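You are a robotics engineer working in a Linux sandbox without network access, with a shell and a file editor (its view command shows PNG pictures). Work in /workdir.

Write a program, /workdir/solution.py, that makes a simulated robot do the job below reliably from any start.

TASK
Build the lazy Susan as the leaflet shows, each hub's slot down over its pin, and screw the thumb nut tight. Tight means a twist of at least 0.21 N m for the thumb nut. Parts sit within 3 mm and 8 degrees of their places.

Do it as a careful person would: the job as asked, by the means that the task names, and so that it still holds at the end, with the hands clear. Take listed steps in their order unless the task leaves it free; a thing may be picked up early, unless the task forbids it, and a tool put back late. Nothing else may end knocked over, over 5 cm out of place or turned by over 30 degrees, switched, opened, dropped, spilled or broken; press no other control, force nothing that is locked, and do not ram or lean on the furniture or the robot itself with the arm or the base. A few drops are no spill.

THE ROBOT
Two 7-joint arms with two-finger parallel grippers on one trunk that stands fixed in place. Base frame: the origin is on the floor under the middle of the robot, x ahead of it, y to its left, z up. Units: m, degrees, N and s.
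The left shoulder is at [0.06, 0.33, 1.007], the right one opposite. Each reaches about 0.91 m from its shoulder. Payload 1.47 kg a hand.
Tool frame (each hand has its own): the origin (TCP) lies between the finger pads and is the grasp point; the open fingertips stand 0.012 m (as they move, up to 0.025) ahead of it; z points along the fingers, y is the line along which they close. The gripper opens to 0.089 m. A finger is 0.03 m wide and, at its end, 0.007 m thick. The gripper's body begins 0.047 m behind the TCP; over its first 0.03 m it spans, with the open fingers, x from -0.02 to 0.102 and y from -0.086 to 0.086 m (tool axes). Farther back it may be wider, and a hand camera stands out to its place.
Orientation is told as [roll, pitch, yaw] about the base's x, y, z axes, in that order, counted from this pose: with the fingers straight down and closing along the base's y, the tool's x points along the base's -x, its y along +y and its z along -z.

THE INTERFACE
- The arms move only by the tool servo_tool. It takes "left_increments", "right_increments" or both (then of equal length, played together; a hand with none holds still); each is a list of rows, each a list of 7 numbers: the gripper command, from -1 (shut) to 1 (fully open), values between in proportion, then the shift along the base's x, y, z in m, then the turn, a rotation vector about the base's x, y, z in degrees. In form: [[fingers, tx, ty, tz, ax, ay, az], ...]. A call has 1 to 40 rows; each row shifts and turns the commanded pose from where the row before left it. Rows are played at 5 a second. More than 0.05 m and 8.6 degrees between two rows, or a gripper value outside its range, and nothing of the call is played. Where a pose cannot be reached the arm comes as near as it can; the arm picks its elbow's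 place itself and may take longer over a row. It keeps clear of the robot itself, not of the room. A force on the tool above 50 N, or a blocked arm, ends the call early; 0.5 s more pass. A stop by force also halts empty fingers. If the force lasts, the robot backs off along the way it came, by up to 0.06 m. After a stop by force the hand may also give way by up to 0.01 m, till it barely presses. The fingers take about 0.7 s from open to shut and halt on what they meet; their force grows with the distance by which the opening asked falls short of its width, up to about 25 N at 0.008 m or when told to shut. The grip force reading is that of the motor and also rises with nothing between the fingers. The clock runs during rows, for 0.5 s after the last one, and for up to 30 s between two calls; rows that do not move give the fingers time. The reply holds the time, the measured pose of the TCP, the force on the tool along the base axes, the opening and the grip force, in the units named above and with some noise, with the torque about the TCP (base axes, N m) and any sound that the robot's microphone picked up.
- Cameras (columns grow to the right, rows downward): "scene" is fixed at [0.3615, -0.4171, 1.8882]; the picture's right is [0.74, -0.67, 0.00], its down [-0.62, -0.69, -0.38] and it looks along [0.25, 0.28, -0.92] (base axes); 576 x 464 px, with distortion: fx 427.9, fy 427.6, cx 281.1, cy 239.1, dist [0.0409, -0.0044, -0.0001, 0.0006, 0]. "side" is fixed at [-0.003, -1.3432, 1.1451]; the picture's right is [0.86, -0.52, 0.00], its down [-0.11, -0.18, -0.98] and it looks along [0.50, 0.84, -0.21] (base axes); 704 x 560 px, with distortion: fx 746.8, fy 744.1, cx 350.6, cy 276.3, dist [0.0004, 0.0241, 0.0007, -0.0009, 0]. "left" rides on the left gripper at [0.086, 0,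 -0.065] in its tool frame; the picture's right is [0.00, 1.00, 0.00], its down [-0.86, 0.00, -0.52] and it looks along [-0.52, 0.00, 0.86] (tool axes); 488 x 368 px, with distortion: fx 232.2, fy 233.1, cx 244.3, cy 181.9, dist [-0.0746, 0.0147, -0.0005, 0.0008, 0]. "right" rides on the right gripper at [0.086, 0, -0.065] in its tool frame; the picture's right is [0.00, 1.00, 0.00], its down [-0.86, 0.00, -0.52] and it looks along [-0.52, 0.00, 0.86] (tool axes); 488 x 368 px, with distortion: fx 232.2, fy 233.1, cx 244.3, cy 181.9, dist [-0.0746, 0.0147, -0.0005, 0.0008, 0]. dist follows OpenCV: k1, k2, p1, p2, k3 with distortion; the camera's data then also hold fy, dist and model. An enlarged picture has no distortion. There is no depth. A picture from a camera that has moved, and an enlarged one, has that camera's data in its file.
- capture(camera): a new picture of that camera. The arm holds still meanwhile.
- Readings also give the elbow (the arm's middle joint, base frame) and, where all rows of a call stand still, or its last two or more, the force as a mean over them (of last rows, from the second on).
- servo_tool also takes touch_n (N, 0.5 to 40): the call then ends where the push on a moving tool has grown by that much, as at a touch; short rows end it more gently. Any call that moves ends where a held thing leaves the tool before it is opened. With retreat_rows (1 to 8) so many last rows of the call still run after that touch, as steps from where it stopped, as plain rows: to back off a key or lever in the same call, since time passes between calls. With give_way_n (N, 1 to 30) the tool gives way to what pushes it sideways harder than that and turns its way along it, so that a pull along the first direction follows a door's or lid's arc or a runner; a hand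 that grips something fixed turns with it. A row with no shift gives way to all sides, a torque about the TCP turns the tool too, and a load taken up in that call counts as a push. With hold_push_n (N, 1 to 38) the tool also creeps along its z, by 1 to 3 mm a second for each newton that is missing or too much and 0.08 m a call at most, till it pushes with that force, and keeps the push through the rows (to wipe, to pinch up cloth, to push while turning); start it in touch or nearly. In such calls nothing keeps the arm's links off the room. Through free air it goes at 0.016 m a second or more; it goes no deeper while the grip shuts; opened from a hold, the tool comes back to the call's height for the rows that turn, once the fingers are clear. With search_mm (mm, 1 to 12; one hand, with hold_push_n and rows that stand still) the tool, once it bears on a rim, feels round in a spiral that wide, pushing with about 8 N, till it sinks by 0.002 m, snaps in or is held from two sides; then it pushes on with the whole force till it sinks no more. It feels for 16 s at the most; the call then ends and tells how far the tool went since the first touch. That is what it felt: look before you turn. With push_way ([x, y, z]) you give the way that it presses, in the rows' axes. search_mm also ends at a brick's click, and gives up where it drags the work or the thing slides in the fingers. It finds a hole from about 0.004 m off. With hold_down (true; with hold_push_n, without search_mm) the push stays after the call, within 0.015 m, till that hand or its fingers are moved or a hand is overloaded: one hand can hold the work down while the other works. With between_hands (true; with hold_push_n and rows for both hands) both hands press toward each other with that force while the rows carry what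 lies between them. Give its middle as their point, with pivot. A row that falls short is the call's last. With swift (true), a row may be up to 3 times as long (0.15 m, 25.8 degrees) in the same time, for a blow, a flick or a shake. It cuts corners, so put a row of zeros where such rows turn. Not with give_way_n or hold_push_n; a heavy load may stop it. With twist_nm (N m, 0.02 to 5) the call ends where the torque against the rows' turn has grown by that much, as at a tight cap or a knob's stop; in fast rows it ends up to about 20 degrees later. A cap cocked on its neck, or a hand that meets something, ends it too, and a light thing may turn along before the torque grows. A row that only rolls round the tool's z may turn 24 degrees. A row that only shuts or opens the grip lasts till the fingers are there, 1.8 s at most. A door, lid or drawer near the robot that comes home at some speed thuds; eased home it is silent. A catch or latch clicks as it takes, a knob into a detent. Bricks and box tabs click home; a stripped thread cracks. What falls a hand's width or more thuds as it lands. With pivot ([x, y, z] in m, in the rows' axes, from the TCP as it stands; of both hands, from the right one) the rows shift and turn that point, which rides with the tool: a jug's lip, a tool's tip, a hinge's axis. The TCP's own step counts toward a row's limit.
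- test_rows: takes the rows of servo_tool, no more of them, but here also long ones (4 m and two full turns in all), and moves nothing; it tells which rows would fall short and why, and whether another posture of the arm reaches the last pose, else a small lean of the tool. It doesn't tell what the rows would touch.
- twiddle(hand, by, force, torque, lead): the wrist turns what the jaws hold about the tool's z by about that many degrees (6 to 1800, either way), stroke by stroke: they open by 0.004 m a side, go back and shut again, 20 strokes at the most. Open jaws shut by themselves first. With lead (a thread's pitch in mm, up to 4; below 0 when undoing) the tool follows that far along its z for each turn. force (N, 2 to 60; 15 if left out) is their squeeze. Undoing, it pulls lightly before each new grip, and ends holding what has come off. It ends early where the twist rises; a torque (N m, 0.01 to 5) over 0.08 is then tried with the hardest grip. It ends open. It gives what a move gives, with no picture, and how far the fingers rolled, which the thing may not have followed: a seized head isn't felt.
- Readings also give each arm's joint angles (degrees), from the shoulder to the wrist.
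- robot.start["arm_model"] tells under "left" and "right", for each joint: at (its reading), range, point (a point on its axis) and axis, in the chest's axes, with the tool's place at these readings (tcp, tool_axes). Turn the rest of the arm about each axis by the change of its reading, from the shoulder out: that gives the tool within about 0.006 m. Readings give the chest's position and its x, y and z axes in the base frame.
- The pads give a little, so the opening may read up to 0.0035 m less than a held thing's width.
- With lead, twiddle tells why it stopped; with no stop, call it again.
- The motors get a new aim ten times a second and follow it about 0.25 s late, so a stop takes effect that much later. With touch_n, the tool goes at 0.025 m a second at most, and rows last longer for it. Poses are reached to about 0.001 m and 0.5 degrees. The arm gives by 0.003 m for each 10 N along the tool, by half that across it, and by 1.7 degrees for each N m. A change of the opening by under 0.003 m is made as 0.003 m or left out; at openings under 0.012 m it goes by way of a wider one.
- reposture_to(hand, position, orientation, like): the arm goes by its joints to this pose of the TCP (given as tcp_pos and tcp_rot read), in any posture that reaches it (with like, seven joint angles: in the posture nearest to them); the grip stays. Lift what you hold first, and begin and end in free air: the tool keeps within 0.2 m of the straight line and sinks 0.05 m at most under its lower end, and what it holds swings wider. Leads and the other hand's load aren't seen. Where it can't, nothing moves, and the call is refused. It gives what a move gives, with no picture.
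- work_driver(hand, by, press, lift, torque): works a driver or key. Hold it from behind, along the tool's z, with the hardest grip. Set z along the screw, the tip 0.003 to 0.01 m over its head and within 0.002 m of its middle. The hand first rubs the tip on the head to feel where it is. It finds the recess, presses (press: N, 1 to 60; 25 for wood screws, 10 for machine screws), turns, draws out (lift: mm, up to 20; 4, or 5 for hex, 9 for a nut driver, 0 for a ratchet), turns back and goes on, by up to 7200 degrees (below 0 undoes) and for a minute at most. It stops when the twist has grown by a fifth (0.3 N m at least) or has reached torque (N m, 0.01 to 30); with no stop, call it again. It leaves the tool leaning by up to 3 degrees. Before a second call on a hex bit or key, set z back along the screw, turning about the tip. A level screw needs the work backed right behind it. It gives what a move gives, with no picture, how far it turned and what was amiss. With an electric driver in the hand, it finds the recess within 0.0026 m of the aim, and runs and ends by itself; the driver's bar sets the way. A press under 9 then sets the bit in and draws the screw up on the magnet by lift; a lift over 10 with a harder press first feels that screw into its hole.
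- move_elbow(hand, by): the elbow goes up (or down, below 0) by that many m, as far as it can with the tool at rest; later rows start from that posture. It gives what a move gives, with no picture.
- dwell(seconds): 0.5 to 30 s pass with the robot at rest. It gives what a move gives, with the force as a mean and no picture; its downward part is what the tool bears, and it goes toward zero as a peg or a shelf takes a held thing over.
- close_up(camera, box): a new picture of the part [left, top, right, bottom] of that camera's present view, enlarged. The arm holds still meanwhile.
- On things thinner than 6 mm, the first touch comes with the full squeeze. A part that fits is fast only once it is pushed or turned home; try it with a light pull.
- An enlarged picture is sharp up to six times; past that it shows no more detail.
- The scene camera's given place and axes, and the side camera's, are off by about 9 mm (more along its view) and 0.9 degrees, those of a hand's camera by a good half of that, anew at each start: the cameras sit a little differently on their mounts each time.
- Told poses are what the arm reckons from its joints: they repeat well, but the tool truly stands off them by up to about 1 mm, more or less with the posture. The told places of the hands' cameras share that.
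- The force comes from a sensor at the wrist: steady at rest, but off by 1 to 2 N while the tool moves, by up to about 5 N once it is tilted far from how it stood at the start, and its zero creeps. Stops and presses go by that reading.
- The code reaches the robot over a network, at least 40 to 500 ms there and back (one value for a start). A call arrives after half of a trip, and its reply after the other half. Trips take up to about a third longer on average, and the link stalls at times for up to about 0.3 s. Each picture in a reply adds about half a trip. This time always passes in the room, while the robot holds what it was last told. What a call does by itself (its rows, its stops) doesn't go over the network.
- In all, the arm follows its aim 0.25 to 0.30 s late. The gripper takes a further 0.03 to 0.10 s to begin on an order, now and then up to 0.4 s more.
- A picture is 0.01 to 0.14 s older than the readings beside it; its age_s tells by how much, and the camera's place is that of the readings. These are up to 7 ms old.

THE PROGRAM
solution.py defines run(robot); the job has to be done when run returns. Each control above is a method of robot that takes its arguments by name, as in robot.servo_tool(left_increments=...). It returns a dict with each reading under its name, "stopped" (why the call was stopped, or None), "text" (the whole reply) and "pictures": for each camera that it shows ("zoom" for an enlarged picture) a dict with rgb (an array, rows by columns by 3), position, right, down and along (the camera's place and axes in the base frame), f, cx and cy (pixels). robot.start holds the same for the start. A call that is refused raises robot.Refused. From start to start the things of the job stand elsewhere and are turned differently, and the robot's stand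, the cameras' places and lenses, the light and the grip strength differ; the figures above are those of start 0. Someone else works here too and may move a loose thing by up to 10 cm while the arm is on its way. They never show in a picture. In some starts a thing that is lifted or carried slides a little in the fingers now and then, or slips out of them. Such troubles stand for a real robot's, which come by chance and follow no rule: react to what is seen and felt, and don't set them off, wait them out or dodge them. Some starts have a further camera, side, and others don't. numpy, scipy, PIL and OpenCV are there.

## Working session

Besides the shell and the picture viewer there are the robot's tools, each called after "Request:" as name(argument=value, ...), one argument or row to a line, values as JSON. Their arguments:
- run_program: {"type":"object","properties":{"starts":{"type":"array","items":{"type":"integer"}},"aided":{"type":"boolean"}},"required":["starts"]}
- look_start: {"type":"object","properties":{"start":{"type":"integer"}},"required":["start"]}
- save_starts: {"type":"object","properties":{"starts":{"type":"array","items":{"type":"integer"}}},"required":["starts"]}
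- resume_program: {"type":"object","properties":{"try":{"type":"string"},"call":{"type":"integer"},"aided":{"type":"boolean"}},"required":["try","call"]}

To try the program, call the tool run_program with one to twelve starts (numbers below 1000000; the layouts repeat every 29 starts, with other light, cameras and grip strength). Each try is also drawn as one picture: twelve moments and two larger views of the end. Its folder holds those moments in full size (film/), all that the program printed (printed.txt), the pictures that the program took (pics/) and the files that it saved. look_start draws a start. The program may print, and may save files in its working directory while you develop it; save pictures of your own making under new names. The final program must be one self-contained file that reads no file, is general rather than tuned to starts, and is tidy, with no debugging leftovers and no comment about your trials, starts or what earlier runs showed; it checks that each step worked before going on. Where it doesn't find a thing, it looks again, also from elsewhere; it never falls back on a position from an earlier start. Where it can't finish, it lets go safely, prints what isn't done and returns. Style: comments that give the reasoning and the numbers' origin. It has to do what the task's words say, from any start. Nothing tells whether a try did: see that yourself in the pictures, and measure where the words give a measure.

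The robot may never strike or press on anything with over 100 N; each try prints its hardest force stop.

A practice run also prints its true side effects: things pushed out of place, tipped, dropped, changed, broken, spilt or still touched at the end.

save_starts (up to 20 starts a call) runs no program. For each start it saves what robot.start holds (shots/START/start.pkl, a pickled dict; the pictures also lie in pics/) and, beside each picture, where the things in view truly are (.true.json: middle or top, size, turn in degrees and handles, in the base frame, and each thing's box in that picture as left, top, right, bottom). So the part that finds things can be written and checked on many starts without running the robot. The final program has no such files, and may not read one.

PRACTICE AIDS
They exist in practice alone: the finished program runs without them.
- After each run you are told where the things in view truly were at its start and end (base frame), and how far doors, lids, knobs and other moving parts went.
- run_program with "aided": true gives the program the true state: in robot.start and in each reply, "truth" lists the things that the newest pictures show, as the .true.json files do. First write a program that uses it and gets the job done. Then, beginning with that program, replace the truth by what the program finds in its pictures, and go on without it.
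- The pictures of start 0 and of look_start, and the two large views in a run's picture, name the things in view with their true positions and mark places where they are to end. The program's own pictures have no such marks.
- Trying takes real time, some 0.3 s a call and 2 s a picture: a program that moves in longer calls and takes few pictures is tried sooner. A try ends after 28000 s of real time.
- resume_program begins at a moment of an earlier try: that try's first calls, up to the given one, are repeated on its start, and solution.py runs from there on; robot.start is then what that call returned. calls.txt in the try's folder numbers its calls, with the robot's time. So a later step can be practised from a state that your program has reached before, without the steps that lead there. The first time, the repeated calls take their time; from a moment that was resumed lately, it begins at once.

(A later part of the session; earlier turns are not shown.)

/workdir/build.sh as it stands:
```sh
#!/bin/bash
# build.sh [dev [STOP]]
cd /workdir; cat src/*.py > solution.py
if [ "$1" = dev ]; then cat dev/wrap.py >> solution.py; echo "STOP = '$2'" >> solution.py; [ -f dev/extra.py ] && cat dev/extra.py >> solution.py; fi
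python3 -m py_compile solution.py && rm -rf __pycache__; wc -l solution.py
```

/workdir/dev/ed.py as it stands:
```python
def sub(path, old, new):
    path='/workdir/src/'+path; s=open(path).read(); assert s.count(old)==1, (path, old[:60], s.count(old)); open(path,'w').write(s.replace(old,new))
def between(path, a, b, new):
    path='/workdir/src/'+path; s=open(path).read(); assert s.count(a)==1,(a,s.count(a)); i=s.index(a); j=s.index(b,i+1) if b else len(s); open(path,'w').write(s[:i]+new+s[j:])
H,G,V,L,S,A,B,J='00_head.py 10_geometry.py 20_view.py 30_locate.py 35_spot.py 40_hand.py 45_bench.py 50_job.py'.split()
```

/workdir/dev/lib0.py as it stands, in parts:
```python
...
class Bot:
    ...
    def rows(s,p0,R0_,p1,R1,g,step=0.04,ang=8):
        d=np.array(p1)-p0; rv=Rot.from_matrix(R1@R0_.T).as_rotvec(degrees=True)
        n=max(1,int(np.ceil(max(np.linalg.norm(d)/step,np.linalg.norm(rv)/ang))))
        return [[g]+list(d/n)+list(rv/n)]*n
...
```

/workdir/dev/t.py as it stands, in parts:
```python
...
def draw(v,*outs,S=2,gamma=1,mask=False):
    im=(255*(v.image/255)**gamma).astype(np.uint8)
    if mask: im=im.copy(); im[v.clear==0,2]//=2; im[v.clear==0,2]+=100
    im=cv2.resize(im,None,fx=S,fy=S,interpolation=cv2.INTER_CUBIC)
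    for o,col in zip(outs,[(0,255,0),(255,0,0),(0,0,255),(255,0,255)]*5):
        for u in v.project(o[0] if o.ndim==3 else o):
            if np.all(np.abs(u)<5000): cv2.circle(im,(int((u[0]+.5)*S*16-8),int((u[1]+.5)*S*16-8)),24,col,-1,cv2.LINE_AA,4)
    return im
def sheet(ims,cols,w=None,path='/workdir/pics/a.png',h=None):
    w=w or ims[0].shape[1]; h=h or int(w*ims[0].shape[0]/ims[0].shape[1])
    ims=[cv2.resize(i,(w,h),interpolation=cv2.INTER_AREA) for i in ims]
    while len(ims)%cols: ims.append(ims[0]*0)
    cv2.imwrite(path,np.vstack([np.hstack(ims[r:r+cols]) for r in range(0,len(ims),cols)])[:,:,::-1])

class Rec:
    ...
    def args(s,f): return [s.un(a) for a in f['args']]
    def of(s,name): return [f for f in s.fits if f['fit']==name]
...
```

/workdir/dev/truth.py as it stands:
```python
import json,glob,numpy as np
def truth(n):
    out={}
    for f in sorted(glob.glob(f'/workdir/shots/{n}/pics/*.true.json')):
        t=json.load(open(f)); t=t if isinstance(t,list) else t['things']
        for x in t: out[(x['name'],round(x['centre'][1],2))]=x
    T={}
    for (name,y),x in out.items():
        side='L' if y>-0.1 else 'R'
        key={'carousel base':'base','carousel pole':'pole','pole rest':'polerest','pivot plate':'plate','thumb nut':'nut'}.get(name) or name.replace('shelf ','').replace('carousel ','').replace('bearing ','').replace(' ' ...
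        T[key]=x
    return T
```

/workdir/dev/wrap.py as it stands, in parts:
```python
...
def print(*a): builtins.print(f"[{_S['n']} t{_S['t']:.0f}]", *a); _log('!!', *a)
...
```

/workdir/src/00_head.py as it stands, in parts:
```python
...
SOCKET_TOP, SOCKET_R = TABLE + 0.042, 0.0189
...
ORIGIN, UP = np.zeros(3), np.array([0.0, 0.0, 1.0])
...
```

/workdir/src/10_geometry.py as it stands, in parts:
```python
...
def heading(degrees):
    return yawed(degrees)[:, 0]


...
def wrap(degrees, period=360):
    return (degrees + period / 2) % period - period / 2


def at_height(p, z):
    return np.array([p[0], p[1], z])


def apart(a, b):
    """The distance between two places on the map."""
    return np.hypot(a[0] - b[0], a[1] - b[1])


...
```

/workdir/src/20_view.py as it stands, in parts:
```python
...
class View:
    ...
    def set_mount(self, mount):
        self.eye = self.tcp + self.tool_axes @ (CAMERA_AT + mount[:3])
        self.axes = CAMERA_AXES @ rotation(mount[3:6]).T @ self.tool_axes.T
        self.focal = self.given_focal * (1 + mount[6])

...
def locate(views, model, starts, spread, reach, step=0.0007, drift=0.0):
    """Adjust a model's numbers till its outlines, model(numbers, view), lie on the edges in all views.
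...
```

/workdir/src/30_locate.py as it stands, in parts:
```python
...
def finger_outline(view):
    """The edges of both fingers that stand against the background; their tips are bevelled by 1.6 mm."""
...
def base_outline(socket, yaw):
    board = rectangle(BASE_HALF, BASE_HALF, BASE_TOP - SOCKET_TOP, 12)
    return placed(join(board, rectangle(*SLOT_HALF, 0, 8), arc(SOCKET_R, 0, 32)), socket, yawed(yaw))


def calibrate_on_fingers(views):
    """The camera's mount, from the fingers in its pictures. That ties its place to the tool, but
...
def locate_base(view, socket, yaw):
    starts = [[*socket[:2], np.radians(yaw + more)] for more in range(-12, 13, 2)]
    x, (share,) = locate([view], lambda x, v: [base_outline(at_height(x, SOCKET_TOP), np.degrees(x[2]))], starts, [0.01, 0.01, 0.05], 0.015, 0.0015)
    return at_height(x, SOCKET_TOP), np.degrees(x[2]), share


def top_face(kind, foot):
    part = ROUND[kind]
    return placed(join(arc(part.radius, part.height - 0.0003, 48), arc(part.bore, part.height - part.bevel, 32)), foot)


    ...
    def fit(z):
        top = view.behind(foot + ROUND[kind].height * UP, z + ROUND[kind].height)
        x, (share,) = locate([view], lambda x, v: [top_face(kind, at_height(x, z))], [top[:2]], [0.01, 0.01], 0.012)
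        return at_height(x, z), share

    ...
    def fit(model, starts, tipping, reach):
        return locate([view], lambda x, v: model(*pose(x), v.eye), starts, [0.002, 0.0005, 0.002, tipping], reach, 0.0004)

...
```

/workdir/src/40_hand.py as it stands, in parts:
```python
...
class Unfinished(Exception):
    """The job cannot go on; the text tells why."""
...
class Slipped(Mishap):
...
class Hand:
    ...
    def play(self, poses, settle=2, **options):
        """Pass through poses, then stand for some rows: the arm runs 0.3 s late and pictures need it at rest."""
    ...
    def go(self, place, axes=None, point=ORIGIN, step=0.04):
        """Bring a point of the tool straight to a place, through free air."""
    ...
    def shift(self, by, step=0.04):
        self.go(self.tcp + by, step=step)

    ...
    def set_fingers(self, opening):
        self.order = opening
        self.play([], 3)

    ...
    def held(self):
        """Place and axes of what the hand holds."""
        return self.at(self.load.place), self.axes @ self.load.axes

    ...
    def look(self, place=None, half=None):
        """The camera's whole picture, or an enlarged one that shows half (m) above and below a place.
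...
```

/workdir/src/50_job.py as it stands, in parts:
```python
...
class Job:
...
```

Request:
run_program(
  starts=[3,6],
  aided=true,
)

```text
start 3: the program ran to its end; ended at 258 s after 119 calls; force stops 0; side effects: none; picture: runs/042_start3/film.png
truly, at the start (base frame, m): carousel base middle [0.786, -0.094, 0.761], turned -83.0 degrees; carousel pole middle [0.571, -0.081, 0.759], turned -6.0 degrees; shelf pin middle [0.728, 0.069, 0.757], turned -102.0 degrees; shelf hub middle [0.583, 0.13, 0.751], turned -100.0 degrees; bearing ring middle [0.555, 0.211, 0.744], turned -92.0 degrees; carousel shelf middle [0.768, 0.268, 0.755], turned -94.0 degrees; shelf collar middle [0.564, 0.268, 0.747], turned -95.0 degrees; shelf pin middle [0.647, -0.309, 0.757], turned -93.0 degrees; shelf hub middle [0.657, -0.38, 0.751], turned -72.0 degrees; bearing ring middle [0.578, -0.347, 0.744], turned -114.0 degrees; carousel shelf middle [0.874, -0.433, 0.755], turned -92.0 degrees; shelf collar middle [0.575, -0.455, 0.747], turned -77.0 degrees; pivot plate middle [0.581, 0.341, 0.746], turned -101.0 degrees; thumb nut middle [0.629, -0.507, 0.747], turned -110.0 degrees; pole rest middle [0.572, -0.08, 0.749], turned -96.0 degrees; pin rest middle [0.647, -0.308, 0.748], turned -93.0 degrees
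truly, at the end (base frame, m): carousel base middle [0.786, -0.094, 0.761], turned -83.0 degrees; carousel pole middle [0.571, -0.081, 0.759], turned -6.0 degrees; shelf pin middle [0.728, 0.069, 0.757], turned -102.0 degrees; shelf hub middle [0.559, 0.429, 0.751], turned -64.0 degrees; bearing ring middle [0.555, 0.211, 0.744], turned -92.0 degrees; carousel shelf middle [0.768, 0.268, 0.755], turned -94.0 degrees; shelf collar middle [0.564, 0.268, 0.747], turned -95.0 degrees; shelf pin middle [0.647, -0.309, 0.757], turned -93.0 degrees; shelf hub middle [0.559, -0.41, 0.751], turned -62.0 degrees; bearing ring middle [0.578, -0.347, 0.744], turned -114.0 degrees; carousel shelf middle [0.874, -0.433, 0.755], turned -92.0 degrees; shelf collar middle [0.577, -0.463, 0.747], turned -76.0 degrees; pivot plate middle [0.581, 0.341, 0.746], turned -101.0 degrees; thumb nut middle [0.629, -0.507, 0.747], turned -110.0 degrees; pin rest middle [0.647, -0.308, 0.748], turned -93.0 degrees; pin rest middle [0.729, 0.07, 0.748], turned -102.0 degrees
[46 t104] the hub lay upside down
[68 t149] the hub lay upside down
[92 t202] the hub lay upside down
[114 t248] the hub lay upside down
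[116 t250] The lazy Susan is built.
calls 119 time 258 cpu 37

start 6: the program ran to its end; ended at 258 s after 126 calls; force stops 0; side effects: none; picture: runs/042_start6/film.png
truly, at the start (base frame, m): carousel base middle [0.735, -0.097, 0.761], turned -99.0 degrees; carousel pole middle [0.554, -0.12, 0.759], turned 2.0 degrees; shelf pin middle [0.643, 0.061, 0.757], turned -85.0 degrees; shelf hub middle [0.548, 0.135, 0.751], turned -91.0 degrees; bearing ring middle [0.589, 0.208, 0.744], turned -86.0 degrees; carousel shelf middle [0.755, 0.225, 0.755], turned -90.0 degrees; shelf collar middle [0.584, 0.263, 0.747], turned -92.0 degrees; shelf pin middle [0.73, -0.274, 0.757], turned -60.0 degrees; shelf hub middle [0.595, -0.326, 0.751], turned -97.0 degrees; bearing ring middle [0.637, -0.448, 0.744], turned -89.0 degrees; carousel shelf middle [0.811, -0.444, 0.755], turned -90.0 degrees; shelf collar middle [0.574, -0.458, 0.747], turned -76.0 degrees; pivot plate middle [0.573, 0.393, 0.746], turned -93.0 degrees; thumb nut middle [0.55, -0.529, 0.747], turned -82.0 degrees; pin rest middle [0.643, 0.061, 0.748], turned -85.0 degrees; pole rest middle [0.554, -0.119, 0.749], turned -88.0 degrees
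truly, at the end (base frame, m): carousel base middle [0.735, -0.097, 0.761], turned -99.0 degrees; carousel pole middle [0.554, -0.12, 0.759], turned 2.0 degrees; shelf pin middle [0.643, 0.061, 0.757], turned -85.0 degrees; shelf hub middle [0.559, 0.489, 0.751], turned -55.0 degrees; bearing ring middle [0.589, 0.208, 0.744], turned -86.0 degrees; carousel shelf middle [0.755, 0.225, 0.755], turned -90.0 degrees; shelf collar middle [0.584, 0.263, 0.747], turned -92.0 degrees; shelf pin middle [0.73, -0.274, 0.757], turned -60.0 degrees; shelf hub middle [0.56, -0.371, 0.751], turned -110.0 degrees; bearing ring middle [0.637, -0.448, 0.744], turned -89.0 degrees; carousel shelf middle [0.811, -0.444, 0.755], turned -90.0 degrees; shelf collar middle [0.574, -0.458, 0.747], turned -76.0 degrees; pivot plate middle [0.573, 0.393, 0.746], turned -93.0 degrees; thumb nut middle [0.55, -0.529, 0.747], turned -82.0 degrees; pin rest middle [0.729, -0.273, 0.748], turned -60.0 degrees; pin rest middle [0.643, 0.061, 0.748], turned -85.0 degrees
[47 t98] the hub lay upside down
[69 t141] the hub lay upside down
[95 t194] the hub lay upside down
[122 t250] the hub lay upside down
[124 t252] The lazy Susan is built.
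calls 126 time 258 cpu 36
```

```bash
cd /workdir/dev && cat > extra.py <<'EOF'
_fp = Job.fetch_pole
def _f(self):
    if _S.get('dropped'): raise Unfinished('dev')
    hand, yaw = _fp(self); _S['dropped'] = True
    h = _random.choice([0.02, 0.05, 0.08, 0.12, 0.16]); print('drop from', h + 0.03)
    hand.shift(h * UP); place = hand.held()[0]; hand.load = None; hand.set_fingers(0.03); self.right.play([], 10)
    hand.go(at_height(hand.tcp, 0.95)); hand.look()
    raise Slipped('pole', place)
Job.fetch_pole = _f
Job.find_base = lambda self: None
EOF
cd .. && ./build.sh dev ""
```

```text
2127 solution.py
```

Request:
run_program(
  starts=[0,1,2,4,5,7],
  aided=true,
)

```text
start 0: the program ran to its end; ended at 99 s after 45 calls; force stops 0; side effects: none; picture: runs/043_start0/film.png
truly, at the start (base frame, m): carousel base middle [0.764, -0.101, 0.761], turned -102.0 degrees; carousel pole middle [0.545, -0.105, 0.759], turned -2.0 degrees; shelf pin middle [0.67, 0.067, 0.757], turned -88.0 degrees; shelf hub middle [0.568, 0.12, 0.751], turned -99.0 degrees; bearing ring middle [0.584, 0.191, 0.744], turned -106.0 degrees; carousel shelf middle [0.755, 0.225, 0.755], turned -90.0 degrees; shelf collar middle [0.556, 0.267, 0.747], turned -101.0 degrees; shelf pin middle [0.689, -0.271, 0.757], turned -87.0 degrees; shelf hub middle [0.592, -0.319, 0.751], turned -93.0 degrees; bearing ring middle [0.561, -0.403, 0.744], turned -95.0 degrees; carousel shelf middle [0.794, -0.466, 0.755], turned -99.0 degrees; shelf collar middle [0.572, -0.465, 0.747], turned -90.0 degrees; pivot plate middle [0.561, 0.353, 0.746], turned -84.0 degrees; thumb nut middle [0.597, -0.591, 0.747], turned -68.0 degrees; pin rest middle [0.67, 0.067, 0.748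], turned -88.0 degrees; pole rest middle [0.546, -0.105, 0.749], turned -92.0 degrees
truly, at the end (base frame, m): carousel base middle [0.764, -0.101, 0.761], turned -102.0 degrees; carousel pole middle [0.542, -0.107, 0.764], turned 5.0 degrees; shelf pin middle [0.67, 0.067, 0.757], turned -88.0 degrees; shelf hub middle [0.568, 0.12, 0.751], turned -99.0 degrees; bearing ring middle [0.584, 0.191, 0.744], turned -106.0 degrees; carousel shelf middle [0.755, 0.225, 0.755], turned -90.0 degrees; shelf collar middle [0.556, 0.267, 0.747], turned -101.0 degrees; shelf pin middle [0.689, -0.271, 0.757], turned -87.0 degrees; shelf hub middle [0.592, -0.319, 0.751], turned -93.0 degrees; bearing ring middle [0.561, -0.403, 0.744], turned -95.0 degrees; carousel shelf middle [0.794, -0.466, 0.755], turned -99.0 degrees; shelf collar middle [0.572, -0.465, 0.747], turned -90.0 degrees; pivot plate middle [0.561, 0.353, 0.746], turned -84.0 degrees; thumb nut middle [0.597, -0.591, 0.747], turned -68.0 degrees; pin rest middle [0.689, -0.27, 0.748], turned -87.0 degrees; pin rest middle [0.67, 0.067, 0.748], turned -88.0 degrees
[37 t81] drop from 0.15
[42 t89] stand the pole in the base: the pole slipped out of the fingers
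[42 t89] Stopped: dev. Not done: stand the pole in the base, fit the lower pin, fit the lower hub, fit the lower ring, fit the lower shelf, fit the lower collar, fit the upper pin, fit the upper hub, fit the upper ring, fit the upper shelf, fit the upper collar, fit the pivot plate, screw the thumb nut tight.
calls 45 time 99 cpu 24

start 1: the program ran to its end; ended at 93 s after 46 calls; force stops 0; side effects: none; picture: runs/043_start1/film.png
truly, at the start (base frame, m): carousel base middle [0.754, -0.104, 0.761], turned -95.0 degrees; carousel pole middle [0.573, -0.097, 0.759], turned -3.0 degrees; shelf pin middle [0.669, 0.049, 0.757], turned -77.0 degrees; shelf hub middle [0.577, 0.127, 0.751], turned -82.0 degrees; bearing ring middle [0.568, 0.207, 0.744], turned -85.0 degrees; carousel shelf middle [0.77, 0.244, 0.755], turned -86.0 degrees; shelf collar middle [0.578, 0.269, 0.747], turned -74.0 degrees; shelf pin middle [0.692, -0.261, 0.757], turned -79.0 degrees; shelf hub middle [0.662, -0.332, 0.751], turned -87.0 degrees; bearing ring middle [0.661, -0.484, 0.744], turned -80.0 degrees; carousel shelf middle [0.852, -0.438, 0.755], turned -95.0 degrees; shelf collar middle [0.673, -0.414, 0.747], turned -79.0 degrees; pivot plate middle [0.561, 0.376, 0.746], turned -87.0 degrees; thumb nut middle [0.644, -0.583, 0.747], turned -122.0 degrees; pole rest middle [0.574, -0.096, 0.749], turned -93.0 degrees; pin rest middle [0.669, 0.05, 0.748], turned -77.0 degrees
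truly, at the end (base frame, m): carousel base middle [0.754, -0.104, 0.761], turned -95.0 degrees; carousel pole middle [0.605, -0.104, 0.761], turned -29.0 degrees; shelf pin middle [0.669, 0.049, 0.757], turned -77.0 degrees; shelf hub middle [0.577, 0.127, 0.751], turned -82.0 degrees; bearing ring middle [0.568, 0.207, 0.744], turned -85.0 degrees; carousel shelf middle [0.77, 0.244, 0.755], turned -86.0 degrees; shelf collar middle [0.578, 0.269, 0.747], turned -74.0 degrees; shelf pin middle [0.692, -0.261, 0.757], turned -79.0 degrees; shelf hub middle [0.662, -0.332, 0.751], turned -87.0 degrees; bearing ring middle [0.661, -0.484, 0.744], turned -80.0 degrees; carousel shelf middle [0.852, -0.438, 0.755], turned -95.0 degrees; shelf collar middle [0.673, -0.414, 0.747], turned -79.0 degrees; pivot plate middle [0.561, 0.376, 0.746], turned -87.0 degrees; thumb nut middle [0.644, -0.583, 0.747], turned -122.0 degrees; pin rest middle [0.691, -0.26, 0.748], turned -79.0 degrees; pin rest middle [0.669, 0.05, 0.748], turned -77.0 degrees
[38 t78] drop from 0.11
[43 t85] stand the pole in the base: the pole slipped out of the fingers
[43 t85] Stopped: dev. Not done: stand the pole in the base, fit the lower pin, fit the lower hub, fit the lower ring, fit the lower shelf, fit the lower collar, fit the upper pin, fit the upper hub, fit the upper ring, fit the upper shelf, fit the upper collar, fit the pivot plate, screw the thumb nut tight.
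calls 46 time 93 cpu 25

start 2: the program ran to its end; ended at 112 s after 72 calls; force stops 0; side effects: none; picture: runs/043_start2/film.png
truly, at the start (base frame, m): carousel base middle [0.8, -0.095, 0.761], turned -82.0 degrees; carousel pole middle [0.592, -0.101, 0.759], turned -1.0 degrees; shelf pin middle [0.738, 0.08, 0.757], turned -90.0 degrees; shelf hub middle [0.57, 0.121, 0.751], turned -65.0 degrees; bearing ring middle [0.554, 0.214, 0.744], turned -98.0 degrees; carousel shelf middle [0.776, 0.254, 0.755], turned -98.0 degrees; shelf collar middle [0.554, 0.287, 0.747], turned -107.0 degrees; shelf pin middle [0.725, -0.256, 0.757], turned -81.0 degrees; shelf hub middle [0.568, -0.315, 0.751], turned -85.0 degrees; bearing ring middle [0.569, -0.382, 0.744], turned -90.0 degrees; carousel shelf middle [0.809, -0.459, 0.755], turned -81.0 degrees; shelf collar middle [0.625, -0.406, 0.747], turned -93.0 degrees; pivot plate middle [0.568, 0.375, 0.746], turned -105.0 degrees; thumb nut middle [0.577, -0.53, 0.747], turned -100.0 degrees; pole rest middle [0.593, -0.101, 0.749], turned -91.0 degrees; pin rest middle [0.725, -0.256, 0.748], turned -81.0 degrees
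truly, at the end (base frame, m): carousel base middle [0.8, -0.095, 0.761], turned -82.0 degrees; carousel pole middle [0.592, -0.101, 0.759], turned -1.0 degrees; shelf pin middle [0.738, 0.08, 0.757], turned -90.0 degrees; shelf hub middle [0.57, 0.121, 0.751], turned -65.0 degrees; bearing ring middle [0.554, 0.214, 0.744], turned -98.0 degrees; carousel shelf middle [0.776, 0.254, 0.755], turned -98.0 degrees; shelf collar middle [0.554, 0.287, 0.747], turned -107.0 degrees; shelf pin middle [0.725, -0.256, 0.757], turned -81.0 degrees; shelf hub middle [0.568, -0.315, 0.751], turned -85.0 degrees; bearing ring middle [0.569, -0.382, 0.744], turned -90.0 degrees; carousel shelf middle [0.809, -0.459, 0.755], turned -81.0 degrees; shelf collar middle [0.625, -0.406, 0.747], turned -93.0 degrees; pivot plate middle [0.568, 0.375, 0.746], turned -105.0 degrees; thumb nut middle [0.577, -0.53, 0.747], turned -100.0 degrees; pin rest middle [0.725, -0.256, 0.748], turned -81.0 degrees; pin rest middle [0.738, 0.081, 0.748], turned -90.0 degrees
[17 t39] check the right camera: the base is not where it was seen
[23 t47] check the right camera: the base is not where it was seen
[29 t55] check the right camera: the base is not where it was seen
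[35 t62] check the right camera: the base is not where it was seen
[41 t70] check the right camera: the base is not where it was seen
[47 t77] check the right camera: the base is not where it was seen
[53 t85] check the right camera: the base is not where it was seen
[59 t92] check the right camera: the base is not where it was seen
[65 t100] check the right camera: the base is not where it was seen
[71 t107] check the right camera: the base is not where it was seen
[71 t107] Stopped: ten attempts failed. Not done: check the right camera, check the left camera, stand the pole in the base, fit the lower pin, fit the lower hub, fit the lower ring, fit the lower shelf, fit the lower collar, fit the upper pin, fit the upper hub, fit the upper ring, fit the upper shelf, fit the upper collar, fit the pivot plate, screw the thumb nut tight.
calls 72 time 112 cpu 37

start 4: the program ran to its end; ended at 110 s after 45 calls; force stops 0; side effects: carousel pole on the floor; picture: runs/043_start4/film.png
truly, at the start (base frame, m): carousel base middle [0.74, -0.125, 0.761], turned -90.0 degrees; carousel pole middle [0.559, -0.077, 0.759], turned -2.0 degrees; shelf pin middle [0.756, 0.053, 0.757], turned -92.0 degrees; shelf hub middle [0.582, 0.131, 0.751], turned -95.0 degrees; bearing ring middle [0.593, 0.196, 0.744], turned -88.0 degrees; carousel shelf middle [0.764, 0.243, 0.755], turned -91.0 degrees; shelf collar middle [0.559, 0.315, 0.747], turned -77.0 degrees; shelf pin middle [0.673, -0.306, 0.757], turned -102.0 degrees; shelf hub middle [0.565, -0.324, 0.751], turned -115.0 degrees; bearing ring middle [0.605, -0.412, 0.744], turned -68.0 degrees; carousel shelf middle [0.876, -0.402, 0.755], turned -99.0 degrees; shelf collar middle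 [0.678, -0.498, 0.747], turned -114.0 degrees; pivot plate middle [0.567, 0.388, 0.746], turned -106.0 degrees; thumb nut middle [0.677, -0.578, 0.747], turned -103.0 degrees; pole rest middle [0.56, -0.077, 0.749], turned -92.0 degrees
truly, at the end (base frame, m): carousel base middle [0.74, -0.125, 0.761], turned -90.0 degrees; carousel pole middle [0.242, -0.091, 0.01], turned 7.0 degrees; shelf pin middle [0.756, 0.053, 0.757], turned -92.0 degrees; shelf hub middle [0.582, 0.131, 0.751], turned -95.0 degrees; bearing ring middle [0.593, 0.196, 0.744], turned -88.0 degrees; carousel shelf middle [0.764, 0.243, 0.755], turned -91.0 degrees; shelf collar middle [0.559, 0.315, 0.747], turned -77.0 degrees; shelf pin middle [0.673, -0.306, 0.757], turned -102.0 degrees; shelf hub middle [0.565, -0.324, 0.751], turned -115.0 degrees; bearing ring middle [0.605, -0.412, 0.744], turned -68.0 degrees; carousel shelf middle [0.876, -0.402, 0.755], turned -99.0 degrees; shelf collar middle [0.678, -0.498, 0.747], turned -114.0 degrees; pivot plate middle [0.567, 0.388, 0.746], turned -106.0 degrees; thumb nut middle [0.677, -0.578, 0.747], turned -103.0 degrees; pin rest middle [0.673, -0.306, 0.748], turned -102.0 degrees; pin rest middle [0.756, 0.054, 0.748], turned -92.0 degrees
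[37 t90] drop from 0.11
[42 t99] stand the pole in the base: the pole slipped out of the fingers
[42 t99] Stopped: dev. Not done: stand the pole in the base, fit the lower pin, fit the lower hub, fit the lower ring, fit the lower shelf, fit the lower collar, fit the upper pin, fit the upper hub, fit the upper ring, fit the upper shelf, fit the upper collar, fit the pivot plate, screw the thumb nut tight.
calls 45 time 110 cpu 23

start 5: the program ran to its end; ended at 119 s after 45 calls; force stops 0; side effects: carousel pole on the floor; picture: runs/043_start5/film.png
truly, at the start (base frame, m): carousel base middle [0.734, -0.117, 0.761], turned -92.0 degrees; carousel pole middle [0.563, -0.062, 0.759], turned -9.0 degrees; shelf pin middle [0.703, 0.038, 0.757], turned -112.0 degrees; shelf hub middle [0.551, 0.134, 0.751], turned -96.0 degrees; bearing ring middle [0.552, 0.214, 0.744], turned -89.0 degrees; carousel shelf middle [0.755, 0.225, 0.755], turned -90.0 degrees; shelf collar middle [0.591, 0.305, 0.747], turned -101.0 degrees; shelf pin middle [0.75, -0.291, 0.757], turned -93.0 degrees; shelf hub middle [0.647, -0.387, 0.751], turned -102.0 degrees; bearing ring middle [0.659, -0.285, 0.744], turned -53.0 degrees; carousel shelf middle [0.846, -0.465, 0.755], turned -91.0 degrees; shelf collar middle [0.621, -0.468, 0.747], turned -75.0 degrees; pivot plate middle [0.557, 0.383, 0.746], turned -91.0 degrees; thumb nut middle [0.641, -0.543, 0.747], turned -90.0 degrees; pole rest middle [0.564, -0.061, 0.749], turned -99.0 degrees; pin rest middle [0.703, 0.038, 0.748], turned -112.0 degrees
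truly, at the end (base frame, m): carousel base middle [0.734, -0.117, 0.761], turned -92.0 degrees; carousel pole middle [0.24, -0.26, 0.01], turned -46.0 degrees; shelf pin middle [0.703, 0.038, 0.757], turned -112.0 degrees; shelf hub middle [0.551, 0.134, 0.751], turned -96.0 degrees; bearing ring middle [0.552, 0.214, 0.744], turned -89.0 degrees; carousel shelf middle [0.755, 0.225, 0.755], turned -90.0 degrees; shelf collar middle [0.591, 0.305, 0.747], turned -101.0 degrees; shelf pin middle [0.75, -0.291, 0.757], turned -93.0 degrees; shelf hub middle [0.647, -0.387, 0.751], turned -102.0 degrees; bearing ring middle [0.659, -0.285, 0.744], turned -53.0 degrees; carousel shelf middle [0.846, -0.465, 0.755], turned -91.0 degrees; shelf collar middle [0.621, -0.468, 0.747], turned -75.0 degrees; pivot plate middle [0.557, 0.383, 0.746], turned -91.0 degrees; thumb nut middle [0.641, -0.543, 0.747], turned -90.0 degrees; pin rest middle [0.75, -0.291, 0.748], turned -93.0 degrees; pin rest middle [0.703, 0.038, 0.748], turned -112.0 degrees
[36 t96] drop from 0.19
[41 t105] stand the pole in the base: the pole slipped out of the fingers
[41 t105] Stopped: dev. Not done: stand the pole in the base, fit the lower pin, fit the lower hub, fit the lower ring, fit the lower shelf, fit the lower collar, fit the upper pin, fit the upper hub, fit the upper ring, fit the upper shelf, fit the upper collar, fit the pivot plate, screw the thumb nut tight.
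calls 45 time 118 cpu 24

start 7: the program ran to its end; ended at 104 s after 45 calls; force stops 0; side effects: none; picture: runs/043_start7/film.png
truly, at the start (base frame, m): carousel base middle [0.737, -0.105, 0.761], turned -92.0 degrees; carousel pole middle [0.558, -0.1, 0.759], turned 5.0 degrees; shelf pin middle [0.703, 0.054, 0.757], turned -76.0 degrees; shelf hub middle [0.569, 0.124, 0.751], turned -102.0 degrees; bearing ring middle [0.56, 0.191, 0.744], turned -76.0 degrees; carousel shelf middle [0.755, 0.225, 0.755], turned -90.0 degrees; shelf collar middle [0.582, 0.265, 0.747], turned -96.0 degrees; shelf pin middle [0.674, -0.264, 0.757], turned -82.0 degrees; shelf hub middle [0.57, -0.314, 0.751], turned -103.0 degrees; bearing ring middle [0.595, -0.383, 0.744], turned -70.0 degrees; carousel shelf middle [0.784, -0.453, 0.755], turned -81.0 degrees; shelf collar middle [0.542, -0.489, 0.747], turned -88.0 degrees; pivot plate middle [0.574, 0.392, 0.746], turned -112.0 degrees; thumb nut middle [0.581, -0.59, 0.747], turned -67.0 degrees; pole rest middle [0.559, -0.099, 0.749], turned -85.0 degrees; pin rest middle [0.674, -0.263, 0.748], turned -82.0 degrees
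truly, at the end (base frame, m): carousel base middle [0.737, -0.105, 0.761], turned -92.0 degrees; carousel pole middle [0.555, -0.1, 0.759], turned 6.0 degrees; shelf pin middle [0.703, 0.054, 0.757], turned -76.0 degrees; shelf hub middle [0.569, 0.124, 0.751], turned -102.0 degrees; bearing ring middle [0.56, 0.191, 0.744], turned -76.0 degrees; carousel shelf middle [0.755, 0.225, 0.755], turned -90.0 degrees; shelf collar middle [0.582, 0.265, 0.747], turned -96.0 degrees; shelf pin middle [0.674, -0.264, 0.757], turned -82.0 degrees; shelf hub middle [0.57, -0.314, 0.751], turned -103.0 degrees; bearing ring middle [0.595, -0.383, 0.744], turned -70.0 degrees; carousel shelf middle [0.784, -0.453, 0.755], turned -81.0 degrees; shelf collar middle [0.542, -0.489, 0.747], turned -88.0 degrees; pivot plate middle [0.574, 0.392, 0.746], turned -112.0 degrees; thumb nut middle [0.581, -0.59, 0.747], turned -67.0 degrees; pin rest middle [0.674, -0.263, 0.748], turned -82.0 degrees; pin rest middle [0.703, 0.054, 0.748], turned -76.0 degrees
[37 t86] drop from 0.08
[42 t94] stand the pole in the base: the pole slipped out of the fingers
[42 t94] Stopped: dev. Not done: stand the pole in the base, fit the lower pin, fit the lower hub, fit the lower ring, fit the lower shelf, fit the lower collar, fit the upper pin, fit the upper hub, fit the upper ring, fit the upper shelf, fit the upper collar, fit the pivot plate, screw the thumb nut tight.
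calls 45 time 104 cpu 24
```

```bash
cd /workdir && grep -h "calibrate_on" runs/043_start2/log.txt | head -3 | cut -c1-170;  grep -h "calibrate_on" runs/037_start2/log.txt | cut -c1-170; cd dev; python3 - <<'EOF'
from t import *
R=Rec('043_start2'); f=R.of('calibrate_on_base')[0]; views,socket,yaw=R.args(f); print(socket,yaw)
m0,s0=calibrate_on_fingers(views); print(m0,s0)
mount,sock,y,share=f['out']
ims=[]
for v in views:
    v.set_mount(mount); ims.append(draw(v,finger_outline(v),base_outline(sock,y),S=2))
sheet(ims,2,w=760)
EOF
```

```text
  ~ calibrate_on_base (V13 V15 V17)  -> ([-0.0086  0.0014 -0.0002  0.003   0.0234  0.0108 -0.0007] [ 0.8129 -0.0868  0.7812] 10.526 0.276)
  ~ calibrate_on_base (V19 V21 V23)  -> ([-0.0087  0.0009 -0.0003  0.0009  0.0244  0.0067 -0.0009] [ 0.812  -0.0865  0.7812] 10.693 0.248)
  ~ calibrate_on_base (V25 V27 V29)  -> ([-0.0086  0.0011 -0.0002  0.0024  0.0236  0.0081 -0.0011] [ 0.8117 -0.0867  0.7812] 10.209 0.267)
  ~ calibrate_on_base (V13 V15 V17)  -> ([-0.0062  0.0004  0.0027 -0.0021 -0.0133  0.0041 -0.0002] [ 0.7996 -0.0939  0.7821] 8.319 0.943)
  ~ calibrate_on_base (V20 V22 V24)  -> ([-0.0013  0.0034 -0.0064  0.0041 -0.0012  0.0023  0.0007] [ 0.8003 -0.0946  0.7827] 8.256 0.899)
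[ 0.824 -0.078  0.782] 9
[-0.0069  0.0003  0.0017 -0.0019 -0.0008  0.0023 -0.    ] 1.0
```

View /workdir/pics/a.png

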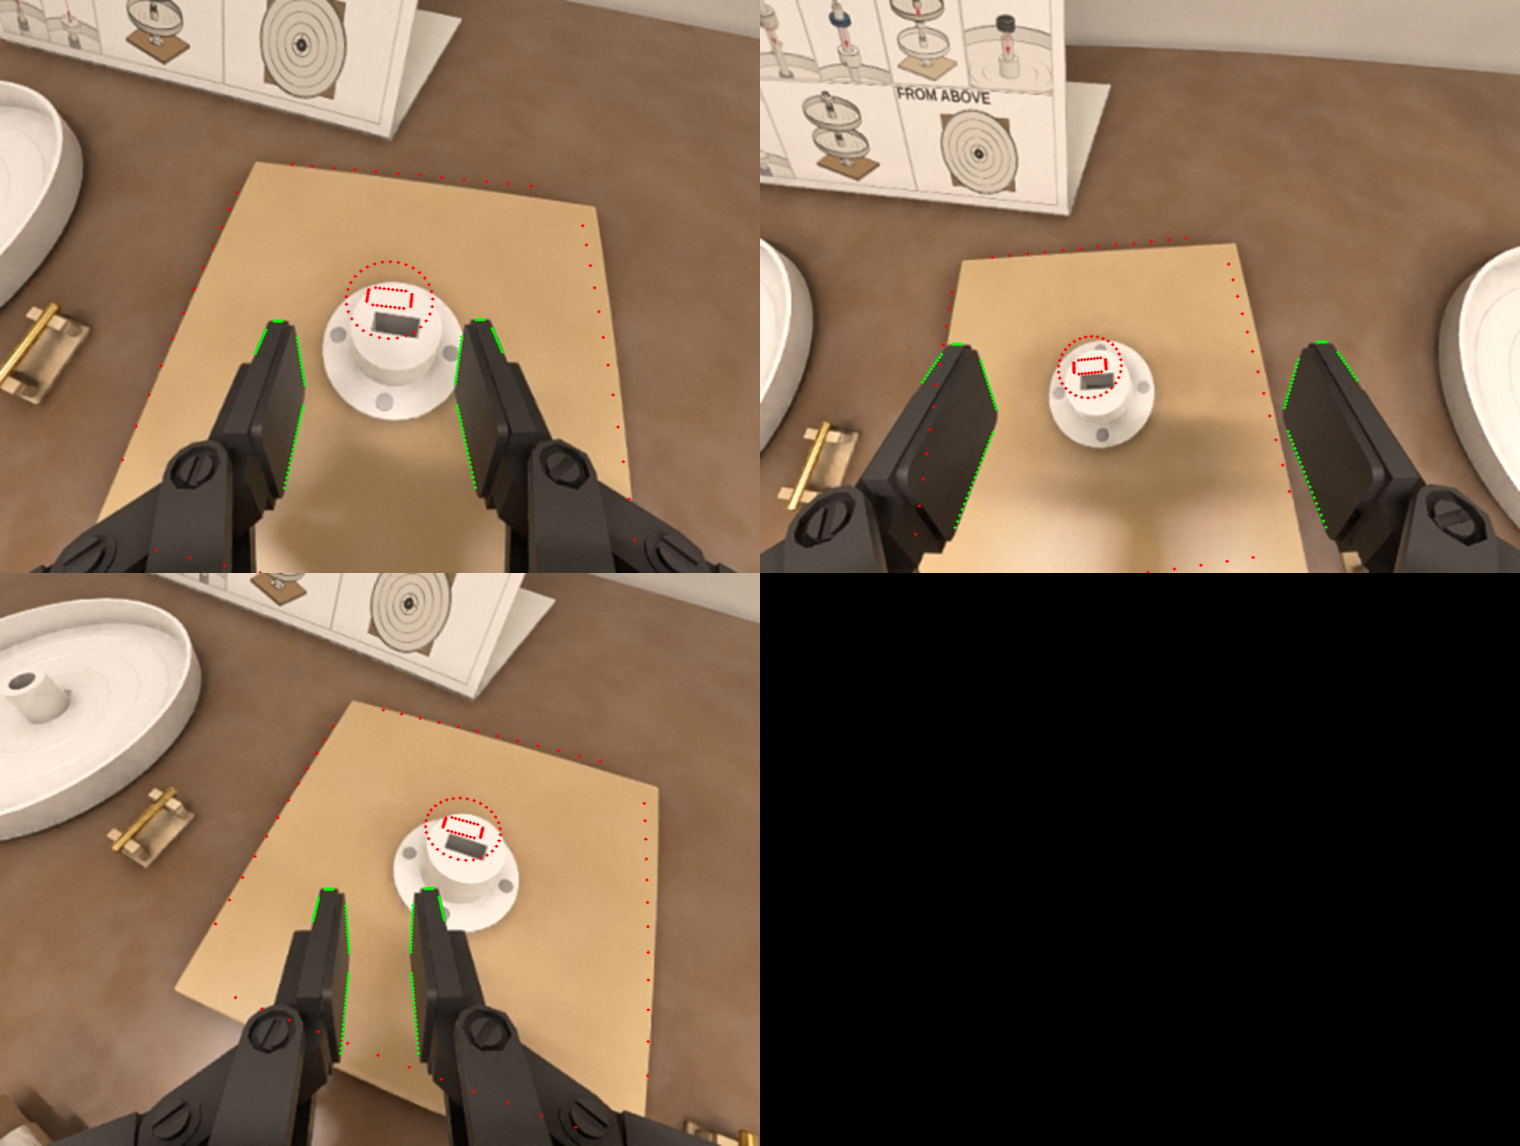

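```bash
cd /workdir/dev && rm extra.py && python3 - <<'EOF'
from ed import *
between(L,'def calibrate_on_base(views, socket, yaw):','def top_face(kind','''def locate_base(view, socket, yaw):
    """Seen from afar by an unchecked camera, the base may be 3 cm off. Slid that far, its outline
    fits only roughly, so a second pass follows."""
    def model(x, _):
        return [base_outline(at_height(x, SOCKET_TOP), np.degrees(x[2]))]

    x = np.r_[socket[:2], np.radians(yaw)]
    for reach, step in ((0.045, 0.003), (0.015, 0.0015)):
        starts = [x + np.radians(more) * UP for more in range(-12, 13, 3)]
        x, (share,) = locate([view], model, starts, [0.02, 0.02, 0.05], reach, step)
    return at_height(x, SOCKET_TOP), np.degrees(x[2]), share


def calibrate_on_base(views, socket, yaw):
    """The camera's mount and the socket's place and yaw, from pictures of it from several sides."""
    def model(x, view):
        view.set_mount(x[:7])
        return [finger_outline(view), base_outline(x[7:10], np.degrees(x[10]))]

    mount, _ = calibrate_on_fingers(views)
    for view in views:
        view.set_mount(mount)
    socket, yaw, _ = max((locate_base(view, socket, yaw) for view in views), key=lambda fit: fit[2])
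    x, shares = locate(views, model, [np.r_[mount, socket, np.radians(yaw)]],
                       [0.005] * 3 + [0.015] * 3 + [0.002, 0.01, 0.01, 0.0006, 0.05], 0.015, 0.0015)
    return x[:7], x[7:10], np.degrees(x[10]), shares.min()


''')
EOF
cat > u2.py <<'EOF'
from t import *
import os
rng=np.random.default_rng(0); rows=[]
for d in sorted(glob.glob('/workdir/runs/04[03]_start*')+glob.glob('/workdir/runs/037_start*'))[int(sys.argv[1])::2]:
    run=os.path.basename(d); R=Rec(run)
    for f in R.of('calibrate_on_base')[:2]:
        views,socket,yaw=R.args(f); T=[t for t in f['T'].values() if t['name']=='carousel base'][-1]
        first=apart(socket,T['centre'])
        guess=at_height(np.array(T['centre'])+0.033*heading(rng.uniform(0,360)),SOCKET_TOP)
        t0=time.process_time(); m,s,y,share=calibrate_on_base(views,guess,T['yaw']+90+rng.uniform(-5,5))
        rows.append((first*1e3,apart(s,T['centre'])*1e3,abs(wrap(y-T['yaw']-90)),share,f['out'][3],np.abs(m-f['out'][0])[:3].max()*1e3,time.process_time()-t0))
        if share<0.8: print(run,np.round(rows[-1],2))
r=np.array(rows); print(len(r)); print(np.percentile(r,[0,50,90,100],axis=0).round(2))
EOF
(python3 u2.py 0 > /tmp/a.txt & python3 u2.py 1 > /tmp/b.txt; wait); cat /tmp/a.txt /tmp/b.txt
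```

```text
28
[[ 0.07  0.07  0.01  0.85  0.85  0.    1.34]
 [ 1.4   0.71  0.16  0.93  0.93  0.01  1.44]
 [ 8.41  1.34  0.4   0.94  0.94  0.03  1.51]
 [15.62  1.65  0.42  0.96  0.96  0.04  1.64]]
040_start28 [5.06 1.59 0.17 0.79 0.79 0.01 1.34]
26
[[ 0.03  0.03  0.    0.79  0.25  0.    1.34]
 [ 3.17  0.55  0.18  0.92  0.92  0.01  1.44]
 [13.99  1.54  0.41  0.94  0.94  0.04  1.55]
 [29.41  1.91  0.59  0.96  0.96  3.09  1.69]]
```

```bash
cd /workdir && ls && ls src dev && cat build.sh && wc -l src/*.py
```

```text
build.sh
dev
mk.sh
mont.py
pics
runs
shots
solution.py
src
start0
dev:
M.pkl
M7.pkl
c.sh
c1.py
c2.py
c7.py
cal1.py
cal2.py
cam.py
ed.py
extra.drop
h1.py
k1.py
k2.py
k3.py
k4.py
kin.py
lg.sh
lib0.py
lib1.py
lib2.py
model.py
n.sh
p1.py
p2.py
p3.py
pin1.py
pole1.py
q1.py
q10.py
q11.py
q12.py
q13.py
q2.py
q3.py
q4.py
q4b.py
q5.py
q6.py
q7.py
q8.py
q9.py
r1.py
s1.py
s2.py
shelf1.py
showlog.py
t.py
truth.py
u1.py
u2.py
v1.py
vis.py
wrap.py

src:
00_head.py
10_geometry.py
20_view.py
30_locate.py
35_spot.py
40_hand.py
45_bench.py
50_job.py
#!/bin/bash
# build.sh [dev [STOP]]
cd /workdir; cat src/*.py > solution.py
if [ "$1" = dev ]; then cat dev/wrap.py >> solution.py; echo "STOP = '$2'" >> solution.py; [ -f dev/extra.py ] && cat dev/extra.py >> solution.py; fi
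python3 -m py_compile solution.py && rm -rf __pycache__; wc -l solution.py
    74 src/00_head.py
    98 src/10_geometry.py
   175 src/20_view.py
   308 src/30_locate.py
   140 src/35_spot.py
   219 src/40_hand.py
   203 src/45_bench.py
   806 src/50_job.py
  2023 total
```

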